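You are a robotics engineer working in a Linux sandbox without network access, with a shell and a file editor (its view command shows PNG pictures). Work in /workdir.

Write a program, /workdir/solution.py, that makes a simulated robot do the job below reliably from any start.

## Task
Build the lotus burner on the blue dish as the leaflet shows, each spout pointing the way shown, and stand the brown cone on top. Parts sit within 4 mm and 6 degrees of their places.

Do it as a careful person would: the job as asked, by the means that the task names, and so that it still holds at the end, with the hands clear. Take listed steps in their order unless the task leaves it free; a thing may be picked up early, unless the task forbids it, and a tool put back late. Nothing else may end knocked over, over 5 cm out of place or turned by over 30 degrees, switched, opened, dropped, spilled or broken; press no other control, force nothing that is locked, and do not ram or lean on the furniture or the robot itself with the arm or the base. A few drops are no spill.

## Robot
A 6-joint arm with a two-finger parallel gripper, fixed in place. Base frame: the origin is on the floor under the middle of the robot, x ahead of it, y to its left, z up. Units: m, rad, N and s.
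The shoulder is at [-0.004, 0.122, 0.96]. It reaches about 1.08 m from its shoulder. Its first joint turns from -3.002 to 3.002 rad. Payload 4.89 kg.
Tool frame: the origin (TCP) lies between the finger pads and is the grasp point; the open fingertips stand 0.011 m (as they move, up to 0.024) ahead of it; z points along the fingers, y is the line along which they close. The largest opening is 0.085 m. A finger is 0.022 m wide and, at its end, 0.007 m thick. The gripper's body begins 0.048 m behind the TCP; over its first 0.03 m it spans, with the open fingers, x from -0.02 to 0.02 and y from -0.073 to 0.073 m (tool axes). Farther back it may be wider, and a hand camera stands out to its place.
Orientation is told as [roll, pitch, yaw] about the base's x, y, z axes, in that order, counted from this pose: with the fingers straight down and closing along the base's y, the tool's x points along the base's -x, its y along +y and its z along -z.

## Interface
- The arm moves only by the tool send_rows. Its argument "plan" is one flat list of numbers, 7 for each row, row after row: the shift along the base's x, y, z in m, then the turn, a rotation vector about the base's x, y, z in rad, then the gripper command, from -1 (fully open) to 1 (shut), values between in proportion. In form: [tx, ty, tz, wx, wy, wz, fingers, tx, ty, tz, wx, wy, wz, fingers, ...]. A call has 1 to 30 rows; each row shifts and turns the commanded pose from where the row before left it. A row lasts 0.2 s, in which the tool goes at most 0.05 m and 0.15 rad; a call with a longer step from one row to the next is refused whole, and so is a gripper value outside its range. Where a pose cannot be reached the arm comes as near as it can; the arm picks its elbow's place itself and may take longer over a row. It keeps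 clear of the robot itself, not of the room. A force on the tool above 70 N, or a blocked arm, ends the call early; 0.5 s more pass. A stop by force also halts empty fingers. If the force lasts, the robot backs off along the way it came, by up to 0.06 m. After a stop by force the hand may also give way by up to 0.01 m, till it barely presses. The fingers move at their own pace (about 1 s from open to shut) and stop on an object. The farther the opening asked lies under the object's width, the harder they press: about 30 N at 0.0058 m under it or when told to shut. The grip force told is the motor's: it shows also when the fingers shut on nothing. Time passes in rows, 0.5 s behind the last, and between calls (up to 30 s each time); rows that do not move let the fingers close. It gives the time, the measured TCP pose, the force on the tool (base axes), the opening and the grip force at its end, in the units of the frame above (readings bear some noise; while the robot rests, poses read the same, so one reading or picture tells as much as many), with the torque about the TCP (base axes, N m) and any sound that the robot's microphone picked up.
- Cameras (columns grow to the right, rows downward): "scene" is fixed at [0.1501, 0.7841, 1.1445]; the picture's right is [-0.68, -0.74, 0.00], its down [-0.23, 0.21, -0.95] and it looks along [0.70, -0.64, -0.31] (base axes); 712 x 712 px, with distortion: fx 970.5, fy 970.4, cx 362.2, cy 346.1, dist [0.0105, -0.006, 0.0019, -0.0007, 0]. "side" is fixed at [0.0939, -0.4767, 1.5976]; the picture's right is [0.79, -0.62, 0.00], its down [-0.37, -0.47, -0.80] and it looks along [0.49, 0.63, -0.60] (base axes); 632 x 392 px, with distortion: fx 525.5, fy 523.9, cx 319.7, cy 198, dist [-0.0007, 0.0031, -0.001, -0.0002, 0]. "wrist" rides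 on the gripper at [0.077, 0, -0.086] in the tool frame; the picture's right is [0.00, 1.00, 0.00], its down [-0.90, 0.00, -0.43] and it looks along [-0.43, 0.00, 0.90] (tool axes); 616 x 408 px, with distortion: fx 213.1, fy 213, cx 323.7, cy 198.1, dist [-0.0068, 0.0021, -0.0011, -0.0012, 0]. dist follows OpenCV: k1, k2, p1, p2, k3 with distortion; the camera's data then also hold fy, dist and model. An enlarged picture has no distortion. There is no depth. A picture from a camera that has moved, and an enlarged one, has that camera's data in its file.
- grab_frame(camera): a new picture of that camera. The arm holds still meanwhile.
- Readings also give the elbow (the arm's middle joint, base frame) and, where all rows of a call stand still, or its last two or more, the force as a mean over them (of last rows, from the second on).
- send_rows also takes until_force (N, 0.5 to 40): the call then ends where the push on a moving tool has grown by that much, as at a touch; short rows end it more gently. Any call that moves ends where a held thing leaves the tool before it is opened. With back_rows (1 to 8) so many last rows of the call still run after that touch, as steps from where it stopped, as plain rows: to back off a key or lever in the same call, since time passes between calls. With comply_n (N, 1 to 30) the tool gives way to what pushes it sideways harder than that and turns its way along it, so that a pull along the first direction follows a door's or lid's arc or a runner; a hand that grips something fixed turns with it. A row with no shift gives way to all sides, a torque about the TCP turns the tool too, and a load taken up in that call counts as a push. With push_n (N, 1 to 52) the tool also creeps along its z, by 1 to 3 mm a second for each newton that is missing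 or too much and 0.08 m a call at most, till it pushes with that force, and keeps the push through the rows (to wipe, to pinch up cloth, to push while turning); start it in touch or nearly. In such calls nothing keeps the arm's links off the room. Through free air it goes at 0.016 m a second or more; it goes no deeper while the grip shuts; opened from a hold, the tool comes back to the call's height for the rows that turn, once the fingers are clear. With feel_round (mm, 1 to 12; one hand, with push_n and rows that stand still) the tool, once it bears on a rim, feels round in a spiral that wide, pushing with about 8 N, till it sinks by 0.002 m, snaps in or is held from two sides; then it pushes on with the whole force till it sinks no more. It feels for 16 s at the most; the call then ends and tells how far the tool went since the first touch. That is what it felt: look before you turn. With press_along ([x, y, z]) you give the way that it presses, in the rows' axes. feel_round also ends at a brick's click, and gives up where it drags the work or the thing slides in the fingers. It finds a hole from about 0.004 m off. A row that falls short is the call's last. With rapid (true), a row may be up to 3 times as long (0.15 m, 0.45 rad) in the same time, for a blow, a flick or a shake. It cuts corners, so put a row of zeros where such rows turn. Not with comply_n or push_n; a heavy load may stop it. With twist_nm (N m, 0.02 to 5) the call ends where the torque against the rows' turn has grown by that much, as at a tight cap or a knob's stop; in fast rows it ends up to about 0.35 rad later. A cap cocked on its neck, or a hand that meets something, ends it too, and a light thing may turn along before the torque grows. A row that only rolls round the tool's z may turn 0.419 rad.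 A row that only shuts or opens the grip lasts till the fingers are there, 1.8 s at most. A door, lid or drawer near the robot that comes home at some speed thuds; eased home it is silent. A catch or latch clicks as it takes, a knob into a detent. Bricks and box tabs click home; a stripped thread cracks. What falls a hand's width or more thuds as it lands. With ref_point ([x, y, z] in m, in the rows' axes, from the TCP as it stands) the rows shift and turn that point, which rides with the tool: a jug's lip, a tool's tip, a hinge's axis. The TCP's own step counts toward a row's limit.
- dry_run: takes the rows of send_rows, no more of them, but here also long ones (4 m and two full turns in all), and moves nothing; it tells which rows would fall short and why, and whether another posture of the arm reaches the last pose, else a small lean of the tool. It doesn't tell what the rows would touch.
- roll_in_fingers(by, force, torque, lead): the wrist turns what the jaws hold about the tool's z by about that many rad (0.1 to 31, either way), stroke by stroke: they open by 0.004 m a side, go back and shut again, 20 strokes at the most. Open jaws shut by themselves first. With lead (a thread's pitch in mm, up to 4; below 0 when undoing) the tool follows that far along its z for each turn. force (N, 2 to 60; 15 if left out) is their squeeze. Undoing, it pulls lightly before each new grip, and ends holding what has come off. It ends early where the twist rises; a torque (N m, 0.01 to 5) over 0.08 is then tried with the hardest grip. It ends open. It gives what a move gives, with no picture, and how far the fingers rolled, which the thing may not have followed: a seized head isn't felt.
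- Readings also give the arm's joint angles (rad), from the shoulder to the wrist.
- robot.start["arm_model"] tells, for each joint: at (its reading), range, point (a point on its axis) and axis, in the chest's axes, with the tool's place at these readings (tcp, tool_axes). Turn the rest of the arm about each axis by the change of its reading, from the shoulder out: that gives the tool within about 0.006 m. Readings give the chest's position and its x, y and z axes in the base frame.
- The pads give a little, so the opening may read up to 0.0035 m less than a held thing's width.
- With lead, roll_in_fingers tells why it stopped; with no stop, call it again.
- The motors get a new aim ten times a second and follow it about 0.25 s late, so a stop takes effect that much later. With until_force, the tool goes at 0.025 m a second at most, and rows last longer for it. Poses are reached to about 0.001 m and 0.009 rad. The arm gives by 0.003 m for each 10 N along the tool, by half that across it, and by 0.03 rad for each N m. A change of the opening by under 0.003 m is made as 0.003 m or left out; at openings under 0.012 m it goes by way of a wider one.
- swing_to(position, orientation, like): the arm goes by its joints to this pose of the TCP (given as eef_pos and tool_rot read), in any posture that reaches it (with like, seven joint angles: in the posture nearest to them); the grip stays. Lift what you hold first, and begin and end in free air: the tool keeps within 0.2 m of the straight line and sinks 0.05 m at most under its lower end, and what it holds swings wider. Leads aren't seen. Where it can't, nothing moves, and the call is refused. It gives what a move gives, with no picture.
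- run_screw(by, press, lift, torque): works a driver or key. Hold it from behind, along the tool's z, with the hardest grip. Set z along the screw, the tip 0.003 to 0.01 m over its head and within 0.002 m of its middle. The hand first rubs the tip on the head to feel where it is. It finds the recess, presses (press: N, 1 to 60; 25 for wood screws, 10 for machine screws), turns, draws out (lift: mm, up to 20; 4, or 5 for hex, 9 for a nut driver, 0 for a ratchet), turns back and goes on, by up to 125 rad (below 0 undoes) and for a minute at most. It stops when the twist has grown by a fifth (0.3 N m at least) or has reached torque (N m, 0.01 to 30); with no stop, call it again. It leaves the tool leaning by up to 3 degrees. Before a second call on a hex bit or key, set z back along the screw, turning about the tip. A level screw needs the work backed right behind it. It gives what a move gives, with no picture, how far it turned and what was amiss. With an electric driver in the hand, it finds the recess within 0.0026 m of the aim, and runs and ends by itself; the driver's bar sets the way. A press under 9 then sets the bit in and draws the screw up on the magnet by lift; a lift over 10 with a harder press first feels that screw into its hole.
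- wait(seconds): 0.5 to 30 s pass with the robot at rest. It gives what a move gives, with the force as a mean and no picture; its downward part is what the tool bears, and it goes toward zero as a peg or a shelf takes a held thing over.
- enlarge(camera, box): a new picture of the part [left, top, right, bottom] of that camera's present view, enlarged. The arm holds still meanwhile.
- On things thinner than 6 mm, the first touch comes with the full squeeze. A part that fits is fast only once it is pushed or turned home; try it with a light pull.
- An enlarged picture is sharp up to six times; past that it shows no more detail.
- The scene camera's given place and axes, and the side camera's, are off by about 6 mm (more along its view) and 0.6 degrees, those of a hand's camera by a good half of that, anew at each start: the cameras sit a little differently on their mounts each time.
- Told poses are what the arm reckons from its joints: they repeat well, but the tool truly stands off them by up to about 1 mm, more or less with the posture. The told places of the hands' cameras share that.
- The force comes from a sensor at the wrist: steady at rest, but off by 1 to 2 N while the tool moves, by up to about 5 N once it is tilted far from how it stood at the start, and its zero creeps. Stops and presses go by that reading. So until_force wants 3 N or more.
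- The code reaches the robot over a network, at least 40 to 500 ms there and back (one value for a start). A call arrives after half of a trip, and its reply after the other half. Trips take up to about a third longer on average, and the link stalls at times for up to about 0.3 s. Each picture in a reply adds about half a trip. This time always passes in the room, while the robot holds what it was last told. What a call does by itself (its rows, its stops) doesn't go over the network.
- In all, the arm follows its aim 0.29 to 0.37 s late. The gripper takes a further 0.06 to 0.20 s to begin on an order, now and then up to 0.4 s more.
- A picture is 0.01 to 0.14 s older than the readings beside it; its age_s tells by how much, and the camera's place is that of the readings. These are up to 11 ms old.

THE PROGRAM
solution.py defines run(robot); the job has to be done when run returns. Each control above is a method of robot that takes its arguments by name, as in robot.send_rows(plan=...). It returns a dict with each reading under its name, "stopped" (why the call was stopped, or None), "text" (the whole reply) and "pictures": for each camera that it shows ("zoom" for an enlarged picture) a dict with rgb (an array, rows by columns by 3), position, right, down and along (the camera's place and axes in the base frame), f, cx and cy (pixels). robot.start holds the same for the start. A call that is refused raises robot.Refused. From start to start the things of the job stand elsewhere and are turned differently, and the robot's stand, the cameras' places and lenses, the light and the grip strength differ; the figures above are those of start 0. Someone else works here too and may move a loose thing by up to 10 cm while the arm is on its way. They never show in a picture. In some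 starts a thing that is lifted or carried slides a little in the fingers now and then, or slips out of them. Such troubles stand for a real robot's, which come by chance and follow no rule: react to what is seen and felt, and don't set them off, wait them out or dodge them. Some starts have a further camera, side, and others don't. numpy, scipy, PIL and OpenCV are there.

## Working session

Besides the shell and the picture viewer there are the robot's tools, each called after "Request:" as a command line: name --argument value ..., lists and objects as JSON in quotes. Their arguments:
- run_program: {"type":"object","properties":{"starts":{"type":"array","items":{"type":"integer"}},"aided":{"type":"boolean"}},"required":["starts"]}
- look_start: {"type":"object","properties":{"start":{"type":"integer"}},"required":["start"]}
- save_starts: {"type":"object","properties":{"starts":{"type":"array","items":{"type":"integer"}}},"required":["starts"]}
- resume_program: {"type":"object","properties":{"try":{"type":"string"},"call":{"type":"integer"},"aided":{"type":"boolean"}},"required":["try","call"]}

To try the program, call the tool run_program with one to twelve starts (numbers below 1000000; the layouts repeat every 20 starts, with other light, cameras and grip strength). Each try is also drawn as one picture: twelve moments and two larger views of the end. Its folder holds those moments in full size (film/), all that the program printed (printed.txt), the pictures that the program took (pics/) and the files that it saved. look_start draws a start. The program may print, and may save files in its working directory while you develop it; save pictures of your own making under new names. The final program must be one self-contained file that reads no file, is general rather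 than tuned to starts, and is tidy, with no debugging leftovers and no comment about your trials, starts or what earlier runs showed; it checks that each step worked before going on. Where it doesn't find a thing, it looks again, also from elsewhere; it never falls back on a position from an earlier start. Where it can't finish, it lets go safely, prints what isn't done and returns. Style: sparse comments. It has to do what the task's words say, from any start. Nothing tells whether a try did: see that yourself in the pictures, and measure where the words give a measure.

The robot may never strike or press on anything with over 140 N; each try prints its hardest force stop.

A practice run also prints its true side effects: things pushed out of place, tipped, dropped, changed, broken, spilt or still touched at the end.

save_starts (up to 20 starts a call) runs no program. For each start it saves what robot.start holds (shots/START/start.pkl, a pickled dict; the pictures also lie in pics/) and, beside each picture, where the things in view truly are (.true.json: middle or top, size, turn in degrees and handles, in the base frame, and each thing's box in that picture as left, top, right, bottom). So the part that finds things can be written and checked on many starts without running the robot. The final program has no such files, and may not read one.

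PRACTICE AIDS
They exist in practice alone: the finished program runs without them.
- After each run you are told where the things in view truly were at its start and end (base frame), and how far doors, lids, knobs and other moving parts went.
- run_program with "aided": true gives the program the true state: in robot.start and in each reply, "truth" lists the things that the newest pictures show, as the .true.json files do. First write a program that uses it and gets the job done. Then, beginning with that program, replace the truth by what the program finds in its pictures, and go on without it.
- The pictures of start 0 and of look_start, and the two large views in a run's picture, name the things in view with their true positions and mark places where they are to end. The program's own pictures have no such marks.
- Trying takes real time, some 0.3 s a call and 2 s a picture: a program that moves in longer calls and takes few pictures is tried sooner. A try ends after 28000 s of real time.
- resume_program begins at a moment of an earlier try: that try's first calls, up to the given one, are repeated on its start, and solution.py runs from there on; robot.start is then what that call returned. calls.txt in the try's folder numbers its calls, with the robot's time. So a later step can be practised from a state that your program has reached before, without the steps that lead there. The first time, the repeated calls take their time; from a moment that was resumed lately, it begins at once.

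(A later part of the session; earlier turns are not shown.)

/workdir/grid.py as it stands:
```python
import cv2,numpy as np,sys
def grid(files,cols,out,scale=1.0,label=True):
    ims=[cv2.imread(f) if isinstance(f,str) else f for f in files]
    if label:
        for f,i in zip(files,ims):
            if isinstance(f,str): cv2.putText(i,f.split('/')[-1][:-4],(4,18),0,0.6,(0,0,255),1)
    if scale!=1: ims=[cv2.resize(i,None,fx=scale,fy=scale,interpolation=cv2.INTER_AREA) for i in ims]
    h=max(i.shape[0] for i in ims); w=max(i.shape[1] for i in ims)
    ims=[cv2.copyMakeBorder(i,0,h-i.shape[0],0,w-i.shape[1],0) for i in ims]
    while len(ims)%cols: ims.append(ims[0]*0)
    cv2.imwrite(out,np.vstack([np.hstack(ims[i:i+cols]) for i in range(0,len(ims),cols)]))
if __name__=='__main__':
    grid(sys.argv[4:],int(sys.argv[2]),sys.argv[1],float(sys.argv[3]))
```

```bash
cd /workdir && cat src/p6_bench.py
```

```text
# ---------------------------------------------------------------- what stands where

class Bench:
    """Keeps track of the things on the table and moves the hand among them."""

    def __init__(self, robot):
        self.robot, self.arm = robot, Arm(robot)
        self.dish, self.parts = kit()
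        self.table = 0.74
        self.fixtures, self.bare = {}, None
        self.calibrated = False

    def known(self, but=None):
        return [t for t in [self.dish] + self.parts if t.pose is not None and t is not but]

    def obstacles(self, but=None):
        bodies = [thing.body() for thing in self.known(but) if not thing.held]
        return np.vstack([np.zeros((0, 3)), *bodies, *self.fixtures.values()])

    def travel(self, target):
        """Goes there over what is in the way. A load is carried no higher than it has to be."""
        arm, start, points = self.arm, self.arm.pose, self.obstacles()
        boxes, way = list(hand_boxes(arm.width, arm.width)), path(start, target, 0.015 if arm.held else 0.03)
        if arm.held:
            load = arm.hold(arm.held.solid)
            load[:, 1] = np.abs(load[:, 1])
            boxes.append((load.min(0) * [1, 0, 1], load.max(0) - 0.025 * arm.pose.R[2].clip(None, 0)))
        heights = []
        for pose, ceiling in zip(way, minimum_filter1d([pose.p[2] + headroom(pose) - 0.01 for pose in way], 5)):
            z = self.table + 0.03 + pose.p[2] - lowest_point(pose, boxes)
            z = z if arm.held else max(z, min(max(start.p[2], target.p[2], self.table + 0.15), ceiling))
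            while z < self.table + 0.33 and min(clearance(pose.at_height(z), boxes, points),
                                                wrist_clearance(pose.at_height(z), points)) < 0.015:
                z += 0.008
            heights.append(z)
        heights = maximum_filter1d(heights, 3)
        heights[[0, -1]] = np.maximum(heights[[0, -1]], [start.p[2], target.p[2]])
        heights = np.minimum(np.maximum.accumulate(heights), np.maximum.accumulate(heights[::-1])[::-1])
        corners = [start]
        for pose, z in zip(way, heights):
            top = max(z, corners[-1].p[2])
            corners += [corners[-1].at_height(top), pose.at_height(top), pose.at_height(z)]
        arm.follow(through(corners + [target], 0.02 if arm.held else 0.04))

    def look_down(self, spot, yaw=0.0):
        tool = upright([*(spot - about_z(yaw) @ [0.055, 0, 0])[:2], self.table + 0.28], yaw)
        while headroom(tool) < 0.03:
            tool = tool.shifted(-0.01 * unit(tool.p * [1, 1, 0]))
        self.travel(tool)
        return self.arm.overview()

    def face(self, point, yaw, pitch=0.0, distance=0.2):
        """Brings the camera about that far from the point, if the arm can do that; False if not."""
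        tool, points = upright(np.zeros(3), yaw, pitch), self.obstacles()
        boxes = hand_boxes(self.arm.width, self.arm.width)
        for far in distance + np.arange(0, 0.15, 0.02):
            target = tool.shifted(point - tool(self.arm.camera.p + far * unit(np.array([-0.2, 0, 1]))))
            room = min(clearance(target, boxes, points), wrist_clearance(target, points))
            if room > 0.02 and headroom(target) > 0.01 and wrist_allows(target):
                self.travel(target)
                return True
        return False

    def uncover(self, views, thing):
        """Leaves out of the views what may stand in front of the thing."""
        def covers(other, eye):
            if thing.pose is None or thing is self.dish:
                return True
            gap = (other.pose(other.middle) - thing.pose(thing.middle)) * [1, 1, 0]
            if length(gap) < other.radius + thing.radius or other.held:
                return other.body()[:, 2].max() > thing.body()[:, 2].max()
            return (eye - thing.pose(thing.middle)) @ unit(gap) > thing.radius

        for view in views:
            view.hide([t.body() for t in self.known(thing) if t is not self.dish and covers(t, view.eye.p)])

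    # The dish

    def dish_spots(self, views, low, high, step, n):
        spots = block([*low, self.table], [*high, self.table], step)
        inside = np.vstack([ring(0.076, 0.018, 16), ring(0.05, 0.01, 8)])
        merit = colour_share(views, "blue", spots, inside) * colour_share(views, "wood", spots, ring(0.115, 0, 16))
        return spots[peaks(spots, merit, 0.25, 0.1, n)]

    def dish_guesses(self):
        if self.dish.pose is not None:
            yield self.dish.pose.p
        for camera in [name for name in self.robot.start["pictures"] if name != "wrist"][::-1]:
            view = View(self.robot.grab_frame(camera=camera)["pictures"][camera])
            yield from (p for p in self.dish_spots([view], (0.3, -0.7), (0.92, 0.7), 0.01, 2) if length(p[:2]) < 0.97)
        for y in (0.1, 0.35, -0.15, -0.4):
            yield np.array([0.65, y, self.table])

    def find_dish(self):
        for guess in self.dish_guesses():
            for _ in range(2):
                view = self.look_down(guess)
                self.uncover([view], self.dish)
                spots = self.dish_spots([view], guess[:2] - 0.25, guess[:2] + 0.25, 0.005, 1)
                if not len(spots):
                    break
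                if length((spots[0] - guess)[:2]) < 0.07 and self.fit_dish(view, spots[0]):
                    return view
                guess = spots[0]
        raise DeadEnd("the blue dish was not found")

    def fit_dish(self, view, spot):
        dish, yaws = self.dish, span(np.pi, 2 * DEG)
        on, around = (np.vstack([ring(k * r, z, 8, (x, y)) for x, y, z, r in dish.PEBBLES]) for k in (0.5, 1.7))
        bright = [view.sample(view.smooth, view.project(spot + points @ turn(np.outer(-yaws, UP)))).mean((1, 2))
                  for points in (on, around)]
        pose = Pose(spot, about_z(yaws[np.argmax(bright[0] - bright[1])]))
        for moves in (lattice(span(9 * MM, 1.5 * MM), span(9 * MM, 1.5 * MM), span(12 * MM, 6 * MM),
                              yaw=span(8 * DEG, 2 * DEG)),
                      lattice(span(3 * MM, MM), span(3 * MM, MM), span(6 * MM, 2 * MM), yaw=span(2 * DEG, DEG))):
            pose = scan([view], dish, pose, pose, moves * [1, 1, not self.calibrated, 1, 1, 1])[0]
        pose, share = refine([view], dish, pose, pose, [0.01, 0.01, 0.01 * (not self.calibrated), 0, 0, 0.05])
        if share > 0.5:
            self.put_dish(pose)
        return share > 0.5

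    def put_dish(self, pose):
        for part in self.parts:
            if part.placed:
                part.pose = pose * self.dish.pose.inverse() * part.pose
        self.dish.pose = pose

    def follow_dish(self, views):
        dish = self.dish
        self.uncover(views, dish)
        moves = lattice(span(4 * MM, 0.8 * MM), span(4 * MM, 0.8 * MM), yaw=span(3 * DEG, DEG))
        pose = scan(views, dish, dish.pose, dish.pose, moves)[0]
        pose, share = refine(views, dish, pose, pose, [0.01, 0.01, 0, 0, 0, 0.05])
        if share > 0.55:
            self.put_dish(pose)
        return share > 0.55

    def calibrate(self, views):
        """Finds how the camera sits on the hand, and the table's height, from views of the dish all round."""
        arm, dish = self.arm, self.dish
        middle = dish.pose([0.006, 0.018, 0.025])
        for yaw, pitch, distance in ((0, 0.3, 0.24), (0, -0.5, 0.25), (-1.7, 0, 0.22), (0, 0, 0.22), (1.7, 0, 0.22)):
            if self.face(middle, yaw, pitch, distance):
                views = views + [arm.close_up(middle + ring(0.06, 0), 0)]
        points, sightings = dish.marks[::12, :3], []
        for view in views:
            moves = lattice(span(12 * MM, MM), span(12 * MM, MM), span(3 * MM, 3 * MM))
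            pose = scan([view], dish, dish.pose, dish.pose, moves)[0]
            pose, share = refine([view], dish, pose, pose, [0.01, 0.01, 0.01, 0, 0, 0.05])
            if share > 0.5 and view.sees(view.project(pose(points))).mean() > 0.4:
                sightings.append((view, view.project(pose(points))))

        def place(x):
            for view in views:
                view.remount(x[4:])
            return Pose(x[:3], about_z(x[3]))

        def prior(x):
            return np.r_[x[4:7] / 0.004, x[7:] / 0.008]

        def misfit(x):
            pose = place(x)
            return np.r_[np.ravel([view.project(pose(points)) - uv for view, uv in sightings]), prior(x)]

        x = least_squares(misfit, np.r_[dish.pose.p, dish.pose.heading, np.zeros(6)], loss="soft_l1", x_scale=MM).x
        x, share = fit_edges(views, dish.edges, place, x, (MM, 0.6 * MM, 0.5 * MM), prior)
        if share < 0.68:
            raise Trouble("the views of the dish don't agree")
        dish.pose, self.table, arm.mount, self.calibrated = place(x), x[2], x[4:], True

    # The rest of the table

    def survey(self):
        """Looks over the table and finds the dish and all loose parts anew."""
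        loose = [part for part in self.parts if not part.placed]
        for part in loose:
            part.pose, part.in_doubt = None, part.in_doubt or part.fallen
        views = [self.find_dish()]
        views += [self.look_down(self.dish.pose.p + [0, y, 0]) for y in (0.11, 0.24, -0.28, -0.13)]
        if not self.calibrated:
            self.calibrate(views)
            self.find_leaflet(views)
        spots = self.table_spots(views)
        patch = np.vstack([ring(0.02, 0, 6), ring(0.045, 0, 12)])
        self.bare = spots[colour_share(views, "wood", spots, patch) > 0.85]
        self.find_parts(views, spots)
        if any(part.pose is None for part in loose):
            views += [self.look_down(self.dish.pose.p + [x, y, 0]) for x, y in
                      ((0.12, -0.2), (0.12, -0.35), (0, -0.45), (-0.12, -0.25), (-0.12, 0), (-0.12, 0.2))]
            self.find_parts(views, self.table_spots(views))
        if "rack" not in self.fixtures:
            self.find_rack()
        for part in sorted(loose, key=lambda part: -part.height):
            if part.in_doubt or part.pose is None:
                part.placed = self.at_its_place(part)
                if not part.placed:
                    self.find_anyhow(part, views)
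                part.in_doubt = False
        missing = [part.name for part in loose if part.pose is None]
        if missing:
            raise DeadEnd("not found: " + ", ".join(missing))

    def find_leaflet(self, views):
        """Its foot is where paper begins behind the dish; from there it leans back, like any paper in line with it."""
        best, leaflet = 0.35, None
        for angle in span(20 * DEG, DEG):
            axes = about_z(angle)
            feet = self.dish.pose.p + np.outer(np.arange(0.08, 0.3, 0.003), axes[:, 0])
            edge = np.outer(span(0.15, 0.02), axes[:, 1])
            merit = (colour_share(views, "white", feet + 0.004 * axes[:, 0], edge)
                     * colour_share(views, "wood", feet - 0.005 * axes[:, 0], edge))
            if merit.max() > best:
                best, leaflet = merit.max(), Pose(feet[merit.argmax()], axes)
        if leaflet is not None:
            line = np.outer(span(0.7, 0.005), [0, 1, 0])
            paper = np.max([colour_share(views, "white", leaflet(line + [x, 0, 0]), ring(2 * MM, 0, 4))
                            for x in (0.004, 0.03, 0.06)], 0) > 0.4
            line = line[binary_dilation(binary_closing(binary_opening(paper, np.ones(13)), np.ones(17)))]
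            slope = np.outer(np.arange(0, 0.31, 0.01), [np.sin(30 * DEG), 0, np.cos(30 * DEG)])
            self.fixtures["leaflet"] = leaflet((line[:, None] + slope).reshape(-1, 3))

    def find_rack(self):
        """The two longer stems stand in its middle and end holes."""
        a, b = (stem.pose for stem in self.parts[1:3])
        if a is not None and b is not None and abs(length(b.p - a.p) - 45 * MM) < 4 * MM:
            rack = Pose(a.p, about_z(np.arctan2(*(b.p - a.p)[1::-1])))
            self.fixtures["rack"] = rack(block([-0.064, -0.018, 0.006], [0.064, 0.018, 0.026], 0.005))

    def table_spots(self, views):
        """Spots all over the table in these views, but for those under the leaflet."""
        spots = block(self.dish.pose.p - [0.4, 0.65, 0], self.dish.pose.p + [0.35, 0.45, 0], 0.005)
        spots = spots[colour_share(views, "wood", spots, ring(0.04, 0, 8)) > 0.2]
        paper = self.fixtures.get("leaflet", np.zeros((0, 3)))
        return spots[KDTree(paper[:, :2]).query(spots[:, :2])[0] > 0.005]

    def find_parts(self, views, spots):
        for part in sorted((part for part in self.parts if part.pose is None), key=lambda part: -part.height):
            self.uncover(views, part)
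            halo = ring(part.radius + 12 * MM, 0.8 * part.height, 8)
            blobs = colour_share(views, part.colour, spots, part.core)
            near = spots[blobs > 0.25]
            blobs = blobs[blobs > 0.25] - 0.7 * colour_share(views, part.colour, near, halo)
            moves = lattice(span(7 * MM, MM), span(7 * MM, MM))
            tries = [scan(views, part, Pose(spot), Pose(spot), moves, True)
                     for spot in near[peaks(near, blobs, 0.15, 0.012, 8)]]
            pose, merit = max(tries, key=lambda t: t[1], default=(None, 0))
            if merit > 0.6:
                part.pose = part.pin_down(views, pose)

    def silhouettes(self, views, part, point):
        views = [view for view in views if view.within(view.project(point))]
        for view in views:
            view.hide([thing.body() for thing in self.known(part) if thing is not self.dish])
        return Silhouettes(views, part, point)

    def rough_poses(self, part, views):
        """How the part might lie on the likeliest patches of its colour, best first."""
        spots = self.table_spots(views)
        over_dish = self.dish.pose(block([-0.085, -0.085, 0.008], [0.085, 0.085, 0.16], 0.006))
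        spots = np.vstack([spots + UP * 0.008, spots + UP * 0.024, over_dish])
        for view in views:
            view.hide([t.body() for t in self.known(part) if part.colour == "brass" and t is not self.dish])
        merit = colour_share(views, part.colour, spots, block([-3 * MM] * 3, [3 * MM] * 3, 1.0))
        found = []
        for spot in spots[peaks(spots, merit, 0.25, 0.035, 10)]:
            shapes = self.silhouettes(views, part, spot)
            pose = shapes.search()
            found.append((shapes.quality(pose), pose))
            if found[-1][0] > 0.6:
                break
        return [pose for quality, pose in sorted(found, key=lambda t: -t[0]) if quality > 0.1]

    def at_its_place(self, part):
        elsewhere, part.pose = part.pose, self.dish.pose * part.place
        middle = part.pose(part.middle)
        sightings = (self.sight(part) and self.sits_right(part)
                     for yaw in (0, 1.7, -1.7) if self.face(middle, yaw, 0, 0.24))
        if (part.base is self.dish or part.base.placed) and sum(sightings) > 1:
            return True
        part.pose = elsewhere
        return False

    def find_anyhow(self, part, views):
        """Finds a part that may have fallen, by close looks from several sides."""
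        standing = part.pose
        for guess in [standing] * (standing is not None) + self.rough_poses(part, views)[:3]:
            part.pose, point = guess, guess(part.middle)
            close_ups = [self.arm.close_up(point + ring(part.height / 2 + 0.03, 0), 0)
                         for yaw, pitch in ((0, 0.45), (-1.8, -0.45), (0, -0.45), (1.8, -0.45))
                         if self.face(point, yaw, pitch, 0.22)]
            shapes = self.silhouettes(close_ups if len(close_ups) > 2 else close_ups + views, part, point)
            pose = shapes.search()
            if guess is standing and shapes.quality(guess) > max(shapes.quality(pose) - 0.15, 0.1):
                return
            if shapes.quality(pose) > 0.35:
                part.pose = pose
                return self.settle(part, shapes.views)
        part.pose = None

    def floor(self, point):
        return self.table + self.dish.FLOOR * (length((point - self.dish.pose.p)[:2]) < 80 * MM)

    def settle(self, part, views):
        """Rests the part's pose on what is under it, and upright if it nearly is."""
        part.pose = pose = min(part.ways_round(), key=lambda pose: pose.tilt)
        if pose.tilt < 4 * DEG:
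            self.uncover(views, part)
            pose = Pose(pose(part.middle) - part.middle, about_z(pose.heading))
            part.pose = scan(views, part, pose, pose, lattice(span(2 * MM, MM), span(2 * MM, MM),
                                                              np.arange(-30, 10) * MM))[0]
        body = part.body()
        lowest = body[body[:, 2].argmin()]
        if lowest[2] < self.floor(lowest) + 2.5 * MM:
            part.pose = part.pose.shifted(UP * (self.floor(lowest) - lowest[2]))
        if not part.fallen:
            part.pose = part.pin_down(views, part.pose)

    def sits_right(self, part):
        error = (self.dish.pose * part.place).inverse() * part.pose
        return length(error.p) < 3.5 * MM and error.tilt < 5 * DEG and abs(error.heading) * part.has_spout < 3.5 * DEG

    def sight(self, part):
        """Measures a part afresh near its known place; False if it isn't there."""
        view = self.arm.close_up(part.body())
        self.uncover([view], part)
        pose, seen = part.standing(view)
        if seen:
            part.pose = pose
        return seen

    def seek(self, part):
        """The same, and from other sides if need be."""
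        middle = part.pose(part.middle)
        return (self.arm.pose.tilt > 2.8 and self.sight(part)
                or any(self.face(middle, yaw) and self.sight(part) for yaw in (0, 1.7, -1.7)))

    def free_spot(self, near):
        spots = self.bare[length((self.bare - SHOULDER)[:, :2]) < 0.75]
        gaps = KDTree(self.obstacles()[:, :2]).query(spots[:, :2])[0]
        return spots[np.argmax(np.minimum(gaps, 0.07) - 0.05 * length(spots - near))]

    def neighbours_stay(self, part):
        """Whether the other loose parts in view still stand where they stood."""
        view = self.arm.overview(0.48)
        for other in self.known(part):
            if other is not self.dish and not (other.placed or other.fallen) and length(other.pose.p - part.pose.p) < 0.2:
                self.uncover([view], other)
                moves = lattice(span(4 * MM, 2 * MM), span(4 * MM, 2 * MM))
                if (view.sees(view.project(other.body())).mean() > 0.9
                        and scan([view], other, other.pose, other.pose, moves, True)[1] < 0.25):
                    return False
        return True
```

```bash
cd /workdir && cat src/p7_job.py
```

```text
# ---------------------------------------------------------------- the job

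PLAY = 12 * MM
STEEPEST = 60 * DEG


class Job(Bench):
    def goal(self, part):
        return Pose(part.base.pose(part.seat), self.dish.pose.R @ part.place.R)

    # Planning

    def room(self, tool, part, pose, points, play=PLAY):
        """How well the hand fits round the part in that pose, in m; less if the camera's view is barred."""
        if not wrist_allows(tool) or headroom(tool) < 0.06:
            return -1.0
        boxes = hand_boxes(part.width, part.width + play)
        if part.has_spout:
            points = np.vstack([points, pose(part.spout)])
        points = points[points[:, 2] > lowest_point(tool, boxes) - 2 * MM]
        gap = min(clearance(tool, boxes, points), 12 * MM)
        if gap > 0 and tool.tilt < 170 * DEG:
            way = [tool.shifted(k * way_out(tool)) for k in (0.012, 0.025, 0.045, 0.07, 0.1)]
            return min(gap, wrist_clearance(tool, points), *(clearance(t, boxes, points) for t in way))
        top = tool.inverse()(pose(UP * part.height))[2]
        barred = clearance(tool, [((0, 0, -0.12), (0.07, 0.012, top - 8 * MM))], points) == 0
        effort = length(rotvec(tool.R @ self.arm.pose.R.T))
        return gap * (0.6 if barred else 1) - 0.2 * MM * effort

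    def placing(self, part, hold, goal, points, any_way=False):
        """The best pose of the tool that brings a part held like that to the goal, and its room."""
        spins = span(np.pi, 5 * DEG) if any_way or not part.has_spout else [0.0]
        options = []
        for spin in spins:
            pose = goal.varied(Pose(goal(part.middle)), [0, 0, 0, 0, 0, spin])
            tool, top_away = pose * hold.inverse(), max(pose.axis[:2] @ unit(pose.p[:2]), 0)
            options.append((tool, self.room(tool, part, pose, points) * (1 - 0.8 * top_away)))
        return max(options, key=lambda t: t[1])

    def grasping(self, part, onward=True):
        """The best pose of the tool for taking the part, and its room; onward: a bowl's room at its place counts."""
        if part.fallen:
            return self.grasping_fallen(part)
        points, options = self.obstacles(part), []
        for step, higher in itertools.product(range(70), (0, 7 * MM)):
            tool = upright(part.pose(UP * (part.tips + higher + fingertip(part.width))),
                           part.pose.heading + step * np.pi / 35)
            room = self.room(tool, part, part.pose, points)
            if part.has_spout and onward:
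                room = min(room, self.placing(part, tool.inverse() * part.pose, self.goal(part), points)[1])
            on_flats = part.has_spout and step % 5 == 0
            options.append((room * (1.6 if on_flats else 1) * (0.6 if higher else 1), room, tool))
        _, room, tool = max(options, key=lambda t: t[0])
        return tool, room

    def resting(self, part, hold):
        """The most upright pose over the origin in which a part held like that can be set down, if any."""
        boxes = hand_boxes(part.width, part.width + PLAY)
        for tilt, sign in itertools.product(part.rests, (1, -1)):
            R = turn(sign * tilt * DEG * hold.R[1])
            pose = Pose(-UP * (part.solid @ R[2]).min(), R)
            tool = pose * hold.inverse()
            if tool.tilt > np.pi - STEEPEST and lowest_point(tool, boxes) > 2 * MM:
                return pose

    def grasping_fallen(self, part):
        """Leans the tool toward the part's top, so that it can be set down more upright than it lies."""
        boxes, tip, options = hand_boxes(part.width, part.width + PLAY), fingertip(part.width), []
        for pose in part.ways_round():
            steepest = np.arctan2(pose.R[2, 1], pose.R[2, 0])
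            for spin, lean in itertools.product(span(np.pi, 12 * DEG)[1:], span(150 * DEG, 5 * DEG)):
                R = pose.R @ about_z(steepest + spin) @ turn([0, lean, 0]) @ DOWN
                if -R[2, 2] < np.cos(STEEPEST) or abs(R[2, 1]) > 0.55:
                    continue
                for waist, depth in itertools.product(part.waists, (10 * MM, 5 * MM)):
                    point = pose(UP * waist)
                    tool = Pose(point - R[:, 2] * (tip - depth), R)
                    floor = max(self.floor(point), pose(part.solid)[:, 2].min()) + 1.3 * MM
                    tool = tool.shifted(way_out(tool) * max(floor - lowest_point(tool, boxes), 0) / way_out(tool)[2])
                    x, _, z = tool.inverse()(point)
                    bite = min(11 * MM - abs(x), tip - z, 8 * MM)
                    rest = self.resting(part, tool.inverse() * pose) if bite > 2 * MM else None
                    if rest is not None:
                        gain = 1.0 if rest.tilt < DEG else 0.1 + 0.1 * (pose.tilt - rest.tilt)
                        strain = max(np.pi - tool.tilt, np.pi - (rest * pose.inverse() * tool).tilt)
                        merit = gain * np.sqrt(bite) * (1.6 - strain) * (1 - abs(R[2, 1]))
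                        options.append((merit / (1 + 15 * abs(waist - part.height / 2)), tool, pose))
        points, best = self.obstacles(part), (0.0, None, part.pose, -1.0)
        for merit, tool, pose in sorted(options, key=lambda t: -t[0]):
            if merit > best[0]:
                room = self.room(tool, part, pose, points, PLAY / 2) - MM
                best = max(best, (merit * min(room / (5 * MM), 1), tool, pose, room), key=lambda t: t[0])
        _, tool, part.pose, room = best
        return tool, room

    # Handling

    def rise(self):
        """Straight up, till the fingers are clear of the parts."""
        tool = self.arm.pose
        points = np.vstack([tool.p] + [t.body() for t in self.known() if not t.held])
        top = points[length((points - tool.p)[:, :2]) < 0.12, 2].max()
        self.arm.move(tool.at_height(min(max(top, self.table + 0.1) + 0.04, tool.p[2] + headroom(tool))), 0.02)

    def pick(self, part, onward):
        arm = self.arm
        arm.open_to(part.width + PLAY)
        for _ in range(3):
            tool = self.grasping(part, onward)[0]
            grip = part.pose.inverse() * tool
            over = UP * (part.body()[:, 2].max() + 22 * MM - lowest_point(tool, hand_boxes(arm.width, arm.width)))
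            self.travel(tool.shifted(over))
            if not self.sight(part):
                raise part.lost("is not where it was")
            if not self.neighbours_stay(part):
                raise part.lost("has other neighbours than before")
            if close(part.pose * grip, tool, 3 * MM, 4 * DEG):
                break
        tool = part.pose * grip
        arm.align(tool.shifted(over))
        if not arm.feel(tool.p - arm.pose.p):
            raise part.lost("could not be reached: the hand touched something")
        if not self.sight(part) or not close(part.pose * grip, arm.pose, 4 * MM, 5 * DEG):
            raise part.lost("is not between the fingers")
        arm.align(part.pose * grip)
        arm.grasp(part)

    def pick_fallen(self, part):
        arm, (tool, room) = self.arm, self.grasping(part)
        arm.open_to(part.width + min(PLAY / 2 + room, PLAY))
        over = way_out(tool) * (part.body()[:, 2].max() + 25 * MM - lowest_point(tool, hand_boxes(arm.width, arm.width)))
        self.travel(tool.shifted(over))
        shapes = self.silhouettes([arm.close_up(part.body())], part, part.pose(part.middle))
        if shapes.quality(part.pose) < 0.25:
            raise part.lost("does not lie where it lay")
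        arm.align(tool.shifted(over))
        if not arm.feel(tool.p - arm.pose.p):
            if length(tool.p - arm.pose.p) > 2.5 * MM:
                raise part.lost("could not be reached: the hand touched something")
            tool = arm.pose.shifted(UP * MM)
        arm.move(tool)
        arm.grasp(part)
        arm.move(arm.pose.shifted(over), 0.008)
        self.measure_hold()

    def lift(self, part):
        """False if the part slid so far that it was set back, to be taken anew."""
        arm, stood = self.arm, part.pose
        arm.move(arm.pose.shifted(UP * 55 * MM), 0.008)
        hold = arm.hold
        self.measure_hold(False)
        if arm.hold.p[2] - hold.p[2] < 0.55 * (part.height - part.tips):
            return True
        arm.feel(UP * (stood.p[2] - part.pose.p[2] - 3 * MM), step=2 * MM)
        if part.pose.p[2] > stood.p[2] + 4 * MM:
            return True
        self.let_go(stood.p[2])
        return False

    def measure_hold(self, foot_free=True):
        """Looks how the held part sits in the fingers, and follows it if it has slid."""
        arm, part = self.arm, self.arm.held
        view = arm.close_up(np.vstack([part.body(), part.body() - 20 * MM * UP]), 8 * MM)
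        if arm.hold.tilt > 160 * DEG:
            pose, seen = part.in_hand(view, arm.pose)
            if seen and foot_free and isinstance(part, Stem):
                part.pose = pose
                pose = part.swung(view, arm.pose)
        else:
            shapes = self.silhouettes([view], part, part.pose(part.middle))
            pose = shapes.climb(part.pose, (4 * MM, 2 * MM, MM), (0, 2, 4), arm.pose.R)
            seen = shapes.quality(pose) > shapes.quality(part.pose) + 0.25
        if seen:
            part.pose, arm.hold = pose, arm.pose.inverse() * pose
        return seen

    def let_go(self, level):
        """Opens, draws back and looks whether the part stands at that level."""
        arm, part = self.arm, self.arm.held
        standing = part.pose.tilt < 15 * DEG
        if standing:
            part.pose = Pose([*part.pose.p[:2], level], about_z(part.pose.heading))
        arm.release(PLAY)
        above = part.body()[:, 2].max() + 22 * MM - lowest_point(arm.pose, hand_boxes(arm.width, arm.width))
        arm.move(arm.pose.shifted(UP * above), 0.01)
        part.in_doubt = not standing
        if standing and not self.seek(part):
            raise part.lost("is not where it was put")

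    def park(self, part):
        """Sets the held part down on a free spot of the table, as upright as the hand can."""
        arm, spot = self.arm, self.free_spot(part.pose.p)
        rest = self.resting(part, arm.hold) or Pose(-UP * (part.body() - part.pose.p)[:, 2].min(), part.pose.R)
        rest = rest.shifted(spot - rest(part.middle) * [1, 1, 0])
        tool = self.placing(part, arm.hold, rest, self.obstacles(), True)[0]
        rest = tool * arm.hold
        self.travel(tool.shifted(UP * 45 * MM))
        if arm.hold.tilt > 160 * DEG:
            self.measure_hold()
        arm.align(rest.shifted(UP * 25 * MM) * arm.hold.inverse())
        arm.feel(-UP * 32 * MM, step=2 * MM)
        self.let_go(self.table)

    # Fitting a part

    def over(self, tool, part):
        """The tool raised till the part's foot is higher than all around."""
        foot, points = tool(self.arm.hold.p), np.vstack([thing.body() for thing in self.known(part)])
        return tool.shifted(UP * (points[length((points - foot)[:, :2]) < 0.1, 2].max() + 40 * MM - foot[2]))

    def aim(self, part, goal, lift):
        """The tool's pose that holds the part straight above the goal, with the least turn from now."""
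        spin = 0.0 if part.has_spout else (goal.inverse() * part.pose).heading
        return goal * Pose(UP * lift, about_z(spin)) * self.arm.hold.inverse()

    def measure_base(self, part):
        """Looks past the held part at what it goes onto."""
        arm = self.arm
        for aside in (45 * MM, 65 * MM, 30 * MM):
            tool = self.over(self.placing(part, arm.hold, self.goal(part), self.obstacles())[0], part)
            tool = tool.shifted(-aside * unit(tool.R[:, 0] * [1, 1, 0]))
            while headroom(tool) < 0.01:
                tool = tool.shifted(-0.005 * unit(tool.p * [1, 1, 0]))
            self.travel(tool)
            if not self.follow_dish([arm.close_up(self.dish.pose(ring(0.065, 0.02)), 0)]):
                self.find_dish()
            elif part.base is self.dish or self.sight(part.base):
                return
        raise part.base.lost(f"was not seen under the {part.name}")

    def place(self, part):
        arm = self.arm
        self.measure_base(part)
        if not self.measure_hold():
            raise Trouble(f"the {part.name} does not sit in the fingers as it should")
        goal = self.goal(part)
        tool, room = self.placing(part, arm.hold, goal, self.obstacles())
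        if room < MM:
            raise Trouble(f"the {part.name} needs another grip")
        self.travel(self.over(tool, part))
        self.measure_hold()
        self.insert(part, goal)
        self.let_go(goal.p[2])
        part.placed = self.sits_right(part)
        if not part.placed:
            raise part.lost("does not sit right")

    def insert(self, part, goal):
        arm = self.arm
        arm.align(self.aim(part, goal, part.pose.p[2] - goal.p[2]), arm.hold.p)
        arm.feel(goal.p + UP * (part.depth + 6 * MM) - part.pose.p)
        for _ in range(3):
            self.measure_hold()
            arm.align(self.aim(part, goal, part.depth + 4 * MM), arm.hold.p)
            touched = not arm.feel(-UP * (part.depth + 10 * MM), 5, 2 * MM)
            if touched and abs(part.pose.p[2] - goal.p[2]) < 3.5 * MM:
                return
            arm.move(arm.pose.shifted(UP * max(goal.p[2] + part.depth + 8 * MM - part.pose.p[2], 8 * MM)), 0.005)
        raise Trouble(f"the {part.name} did not go in")

    # The whole

    def wanted(self):
        """The parts that may be taken next: fallen ones first, then the stems in any order, then the rest in turn."""
        todo = [part for part in self.parts if not part.placed]
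        too_early = [part for part in self.parts[max(self.parts.index(todo[0]), 3):] if part.placed]
        return ([part for part in todo if part.fallen] or too_early[-1:]
                or [part for part in todo if isinstance(part, Stem)] or todo[:1])

    def in_the_way(self, part):
        """The nearest part that can be taken away."""
        on_top = [other for other in self.parts[3:] if other.placed][-1:] or self.parts[:3]
        body = KDTree(part.body())
        gaps = {other: body.query(other.body())[0].min() for other in self.parts
                if other is not part and (other in on_top or not other.placed)}
        for other in sorted(gaps, key=gaps.get):
            if (other.placed or gaps[other] < 0.06) and self.grasping(other, False)[1] > 0:
                return other
        raise DeadEnd(f"the hand has no room to take the {part.name}")

    def step(self):
        if self.arm.held:
            return self.park(self.arm.held)
        self.rise()
        if any(part.pose is None or part.in_doubt for part in self.parts):
            return self.survey()
        rooms = {part: min(self.grasping(part, False)[1], 8 * MM) for part in self.wanted()}
        part = max(rooms, key=rooms.get)
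        onward = rooms[part] > 0 and not (part.placed or part.fallen) and self.grasping(part)[1] > 2 * MM
        if rooms[part] <= 0:
            part = self.in_the_way(part)
        if part.fallen:
            self.pick_fallen(part)
            return self.park(part)
        self.pick(part, onward)
        if self.lift(part):
            self.place(part) if onward else self.park(part)

    def inspect(self):
        """Looks whether all still sits right; the bowls stand for the stems under them."""
        unsure = self.parts[3:]
        for yaw in (-0.4, 1.7, -1.7, 0.6, 2.5):
            if unsure and self.face(self.dish.pose([0, 0.015, 0.07]), yaw, 0, 0.22):
                self.follow_dish([self.arm.close_up(self.dish.pose(ring(0.065, 0.02)), 0)])
                unsure = [part for part in unsure if not (self.sight(part) and self.sits_right(part))]
        if unsure:
            raise unsure[-1].lost("does not sit right any more")

    def back_off(self):
        arm = self.arm
        if not arm.held and arm.grip > 0.99:
            arm.open_to(arm.width + PLAY)
        arm.move(arm.pose.shifted(way_out(arm.pose) * np.clip(headroom(arm.pose), -0.01, 0.03)), 0.01)

    def attempt(self, action):
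        """The weight of the trouble that it met, if any."""
        try:
            action()
            return 0
        except (Trouble, self.robot.Refused) as trouble:
            print(trouble)
            return getattr(trouble, "weight", 1)

    def build(self):
        patience = 18
        for _ in range(60):
            complete = all(part.placed for part in self.parts)
            trouble = self.attempt(self.inspect if complete else self.step)
            patience -= trouble
            if trouble:
                self.attempt(self.back_off)
            if complete and not trouble or patience <= 0:
                return

    def leave(self):
        arm = self.arm
        if arm.held:
            self.attempt(lambda: self.park(arm.held))
        if arm.held:
            self.attempt(lambda: arm.feel(UP * (self.table - arm.pose.p[2])))
            self.attempt(lambda: arm.release(PLAY))
        self.attempt(self.rise)
        self.attempt(lambda: self.look_down(arm.pose.p - [0.06, 0, 0]))
        undone = [part.name for part in self.parts if not part.placed]
        print("Not done: " + ", ".join(undone) if undone else "The burner is built.")


def run(robot):
    job = Job(robot)
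    job.build()
    job.leave()
```

```bash
cd /workdir && cat dbg.py x3.py devlib.py
```

```text
# ======== development only
import pickle as _pk, time as _tm, traceback as _tb, sys as _sys
np.set_printoptions(suppress=True, precision=2, linewidth=170)
_LOG = []; _T = {}; _J = []
class _Rec:
    def __init__(s, r): s._r = r; s.start = r.start; s.Refused = r.Refused; s._note('start', {}, r.start)
    def _note(s, n, k, o):
        _LOG.append((n, k, {a: b for a, b in o.items() if a != 'pictures'}, {c: {**p, 'rgb': cv2.imencode('.png', p['rgb'])[1]} for c, p in (o.get('pictures') or {}).items()}))
        if o.get('pictures') and _J:
            j = _J[0]; P = lambda q: None if q is None else (q.p, q.R)
            _LOG[-1][2]['snap'] = dict(things={t.name: (P(t.pose), t.held, t.placed) for t in j.parts + [j.dish]}, mount=j.arm.mount, table=j.table, hold=P(j.arm.hold), fixtures=dict(j.fixtures), by=[f.name for f in _tb.extract_stack()[:-2] if f.name != 'f'][-5:])
        if o.get('stopped') and 'until_force' not in k: print('STOP', o['stopped'])
        for l in o.get('text', '').split('\n'):
            if 'sound' in l.lower() or 'heard' in l.lower(): print(l[:150])
        for t in o.get('truth', []):
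            if 'size' in t: _T[t['name']] = t
    def __getattr__(s, n):
        def f(**k):
            o = getattr(s._r, n)(**k); s._note(n, k, o); return o
        return f
_DET = open('detail.txt', 'w'); _print = print
def _say(*a): _print('#%d' % (len(_LOG) - 1), *a, file=_DET, flush=True)
def print(*a): _print('#%d' % (len(_LOG) - 1), *a); _say('!!', *a)
def _rel(a, b):
    d = a.inverse() * b; return np.r_[d.p * 1000, rotvec(d.R) / DEG]
def _wrap(cls, name, after):
    old = getattr(cls, name)
    def f(s, *a, **k):
        pre = {'hold': getattr(s, 'arm', s).hold, 'poses': {t.name: t.pose for t in (s.parts + [s.dish] if hasattr(s, 'parts') else [])}}
        r = old(s, *a, **k); after(s, a, r, pre); return r
    setattr(cls, name, f)
_last = {}
_refine, _scan = refine, scan
def refine(*a, **k):
    r = _refine(*a, **k); _last['share'] = round(float(r[1]), 2); _last['fit'] = r[0]; return r
def scan(*a, **k):
    r = _scan(*a, **k); _last['col' if len(a) > 5 else 'con'] = round(float(r[1]), 2); _last.setdefault('seq', []).append(round(float(r[1]), 2)); return r
def _truth(part):
    t = [t for n, t in _T.items() if n.startswith(part.name.split()[0])]
    if not t or part.pose is None: return ''
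    c = part.pose(UP * (0.042 if 'cone' in part.name else part.height) / 2 + np.array([0.006 * part.has_spout, 0, 0]))
    return 'vs truth %s %s' % (np.round((c - t[0]['centre']) * 1000, 1), round(wrap(part.pose.heading - t[0]['yaw'] * DEG) / DEG, 1) if part.has_spout else '')
_wrap(Bench, 'calibrate', lambda s, a, r, p: _say('cal', s.dish.pose.p * 1000, round(s.dish.pose.heading / DEG, 1), s.arm.mount * 1000))
_wrap(Bench, 'survey', lambda s, a, r, p: _say('survey', [(q.name[:3], None if q.pose is None else np.round(q.pose.p[:2] * 1000).tolist()) for q in s.parts if not q.placed], list(s.fixtures)))
_wrap(Bench, 'sight', lambda s, a, r, p: _say('  sight', a[0].name, r, _last['seq'][-1], _last['share'], (_last['fit'].p - p['poses'][a[0].name].p)[:2] * 1000, round(wrap(_last['fit'].heading - p['poses'][a[0].name].heading) / DEG, 1), _truth(a[0])))
_wrap(Bench, 'follow_dish', lambda s, a, r, p: _say('  dish', r, _last['share'], _rel(p['poses']['blue dish'], _last['fit'])[[0, 1, 5]]))
_wrap(Job, 'grasping', lambda s, a, r, p: _say('grasp', a[0].name, r[0] and ('yaw', round(lean_and_yaw(r[0])[3] / DEG), 'lean', round(180 - r[0].tilt / DEG), 'in part', round(180 - (a[0].pose.inverse() * r[0]).tilt / DEG)), 'room', round(r[1] * 1000, 1)))
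def _mh(s, a, r, p):
    q = s.arm.hold; h = p['hold']
    if (not r and h.tilt > 2.8) or length(q.p - h.p) > 0.003 or length(rotvec(q.R @ h.R.T)) > 0.05: print('hold', s.arm.held.name, r, (q.p - h.p) * 1000, rotvec(q.R @ h.R.T) / DEG)
    _say('  hold' if h.tilt > 2.8 else '  leaning hold', r, _last['seq'][-1], _last['share'], 'foot', (q.p - h.p) * 1000, 'rot', rotvec(q.R @ h.R.T) / DEG, 'w', s.arm.width, _truth(s.arm.held))
_wrap(Job, 'measure_hold', _mh)
_wrap(Job, 'park', lambda s, a, r, p: print('parked', a[0].name, round(a[0].pose.tilt / DEG), 'true', _tt(a[0])))
def _tt(part):
    t = [t for n, t in _T.items() if n.startswith(part.name.split()[0])]; return t[0].get('tilt') if t else None
_q = {}
_srch = Silhouettes.search
def _s2(s):
    r = _srch(s); _q['q'] = round(s.quality(r), 2); _say('   search', s.shape.name, len(s.views), r(s.shape.middle) * 1000, round(r.tilt / DEG), _q['q']); return r
Silhouettes.search = _s2
_wrap(Bench, 'find_anyhow', lambda s, a, r, p: print('found', a[0].name, None if a[0].pose is None else round(a[0].pose.tilt / DEG), 'true', _tt(a[0]), 'q', _q.get('q'), _truth(a[0])[9:].split(']')[0]))
_wrap(Job, 'in_the_way', lambda s, a, r, p: print('in the way of', a[0].name, ':', r.name))
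_wrap(Job, 'lift', lambda s, a, r, p: r or print('set back', a[0].name))
def _fl(s, a, r, p):
    if s.held and (not r or a[1:2] == (5,)):
        g = _J[0].goal(s.held) if s.held.base.pose else Pose([0, 0, 0]); _say('  feel', r, (s.held.pose.p - g.p) * 1000, 'F', s.state['contact_force'])
_wrap(Arm, 'feel', _fl)
_wrap(Job, 'place', lambda s, a, r, p: _say('PLACED', a[0].name, _rel(s.dish.pose * a[0].place, a[0].pose), 't', s.arm.state['time_s']))
_init = Job.__init__
def _i(s, r): _init(s, r); _J.append(s)
Job.__init__ = _i
def _final():
    d = _T.get('blue pond dish'); j = _J[0]
    if not d: return
    D = Pose([*d['centre'][:2], 0.74], about_z(d['yaw'] * DEG)); out = []
    for part in j.parts:
        t = [t for n, t in _T.items() if n.startswith(part.name.split()[0])]
        if not t: continue
        g = D * part.place; c = g(UP * (0.042 if 'cone' in part.name else part.height) / 2 + np.array([0.006 * part.has_spout, 0, 0]))
        out.append('%s %.1f' % (part.name[:3], length(c - t[0]['centre']) * 1000) + ('/%.0f' % (wrap(t[0]['yaw'] * DEG - g.heading) / DEG) if part.has_spout else '') + (' tilt %s' % t[0]['tilt'] if t[0].get('tilt', 0) > 1.5 else ''))
    print('TRUE', ', '.join(out))
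_run = run
def run(robot):
    t = _tm.process_time()
    try: _run(_Rec(robot))
    except Exception: _tb.print_exc(file=_sys.stdout)
    _final()
    print('cpu', round(_tm.process_time() - t), 'calls', len(_LOG))
    _pk.dump(_LOG, open('log.pkl', 'wb'))
# fault injector: lets chosen parts fall once
_DROP = {'p': 0.45}
_getattr = _Rec.__getattr__
def _ga(s, n):
    f = _getattr(s, n)
    if n != 'send_rows': return f
    def g(**k):
        if 'rng' not in _DROP:
            rng = _DROP['rng'] = np.random.default_rng(int(abs(sum(s.start['pictures']['scene']['position'])) * 1e6))
            _DROP['plan'] = {q.name: [rng.choice([0, 1, 1, 1, 1, 2]), rng.uniform(0.1, 0.9)] for q in _J[0].parts if rng.random() < _DROP['p']}
        arm = _J[0].arm; rows = np.reshape(k['plan'], (-1, 7))
        if arm.held and arm.held.name in _DROP['plan'] and len(rows) > 2 and 'until_force' not in k:
            d = _DROP['plan'][arm.held.name]; d[0] -= 1
            if d[0] < 0:
                del _DROP['plan'][arm.held.name]
                m = max(int((d[1] if len(rows) > 7 else 0.9) * min(len(rows), 27)), 1); rows = rows[:m + 1].copy()
                rows[-1, 6] = 1 - 2 * (arm.width + 0.005) / WIDEST
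                f(plan=rows.ravel().tolist()); s.wait(seconds=0.5)
                o = dict(f(plan=[0, 0, 0, 0, 0, 0, 1])); o['stopped'] = 'the held thing left the tool'
                _say('DROPPED', arm.held.name)
                return o
        return f(**k)
    return g
_Rec.__getattr__ = _ga
import pickle,glob,os,sys,numpy as np,cv2
from grid import grid
np.set_printoptions(suppress=True,linewidth=170,precision=2)
def load(path):
    L=pickle.load(open(path+'/log.pkl','rb')); return {n:(p,l) for n,p,l in L}
def build(parts=None):
    fs=sorted(glob.glob('/workdir/src/p*.py'))
    return '\n\n'.join(open(f).read().rstrip()+'\n' for f in fs[:parts])
def draw(v,pts,sc=1,im=None,col=(0,0,255),gain=1.3):
    if im is None: im=cv2.resize(np.clip(v.rgb[:,:,::-1]*gain,0,255).astype(np.uint8),None,fx=sc,fy=sc,interpolation=cv2.INTER_CUBIC)
    for p in (v.project(pts)+0.5)*sc-0.5:
        if abs(p).max()<1e4: cv2.circle(im,(int(p[0]*16),int(p[1]*16)),14,col,-1,cv2.LINE_AA,4)
    return im
def log(run):
    L=pickle.load(open(glob.glob(f'/workdir/runs/{run}*')[0]+'/log.pkl','rb')); return L
def pic(L,i):
    p=dict(list(L[i][3].values())[0]); p['rgb']=cv2.imdecode(p['rgb'],1); return p
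def sheet(L,idx,cols=3,sc=0.9,out='/workdir/tmp/v.png'):
    ims=[]
    for i in idx:
        im=cv2.resize(pic(L,i)['rgb'][:,:,::-1].copy(),(int(616*sc),int(411*sc))); cv2.putText(im,str(i),(4,18),0,0.6,(0,0,255),2); ims.append(im)
    tile(ims,cols,out)
def tile(ims,cols,out='/workdir/tmp/v.png'):
    ims=ims+[ims[0]*0]*(-len(ims)%cols)
    cv2.imwrite(out,np.vstack([np.hstack(ims[i:i+cols]) for i in range(0,len(ims),cols)]))
def calls(L,a,b):
    for i in range(a,b):
        n,k,o,_=L[i]; p=np.reshape(k['plan'],(-1,7)) if 'plan' in k else None
        print(i,n,'' if p is None else (len(p),np.round(p[:,:3].sum(0)*1000,1).tolist(),np.round(p[:,3:6].sum(0),2).tolist(),round(p[-1,6],2)),{a:b for a,b in k.items() if a not in('plan','camera')},*[o.get(x) for x in('time_s','eef_pos','contact_force','width','gripper_force','stopped') if x in o])
def restore(ns,L,i):
    """A Job in the state it had when picture i was taken; its robot hands out that picture."""
    class R:
        start={**L[0][2],'pictures':{'wrist':{**L[0][3]['wrist'],'rgb':cv2.imdecode(L[0][3]['wrist']['rgb'],1)}}}
        def enlarge(s,**k): return {'pictures':{'zoom':pic(L,i)}}
    j=ns['Job'](R()); Pose=ns['Pose']; s=L[i][2]['snap']; P=lambda q: None if q is None else Pose(*q)
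    j.arm.state=[L[k][2] for k in range(i) if 'eef_pos' in L[k][2]][-1]
    j.arm.mount,j.table,j.arm.hold,j.calibrated=s['mount'],s['table'],P(s['hold']),True
    j.fixtures=dict(s.get('fixtures',{}))
    for t in j.parts+[j.dish]:
        q,t.held,t.placed=s['things'][t.name]; t.pose=P(q)
        if t.held: j.arm.held=t
    return j
def tru(L,i,name):
    for k in range(i,-1,-1):
        for t in L[k][2].get('truth',[]):
            if t['name'].startswith(name.split()[0]) and 'size' in t: return t
```

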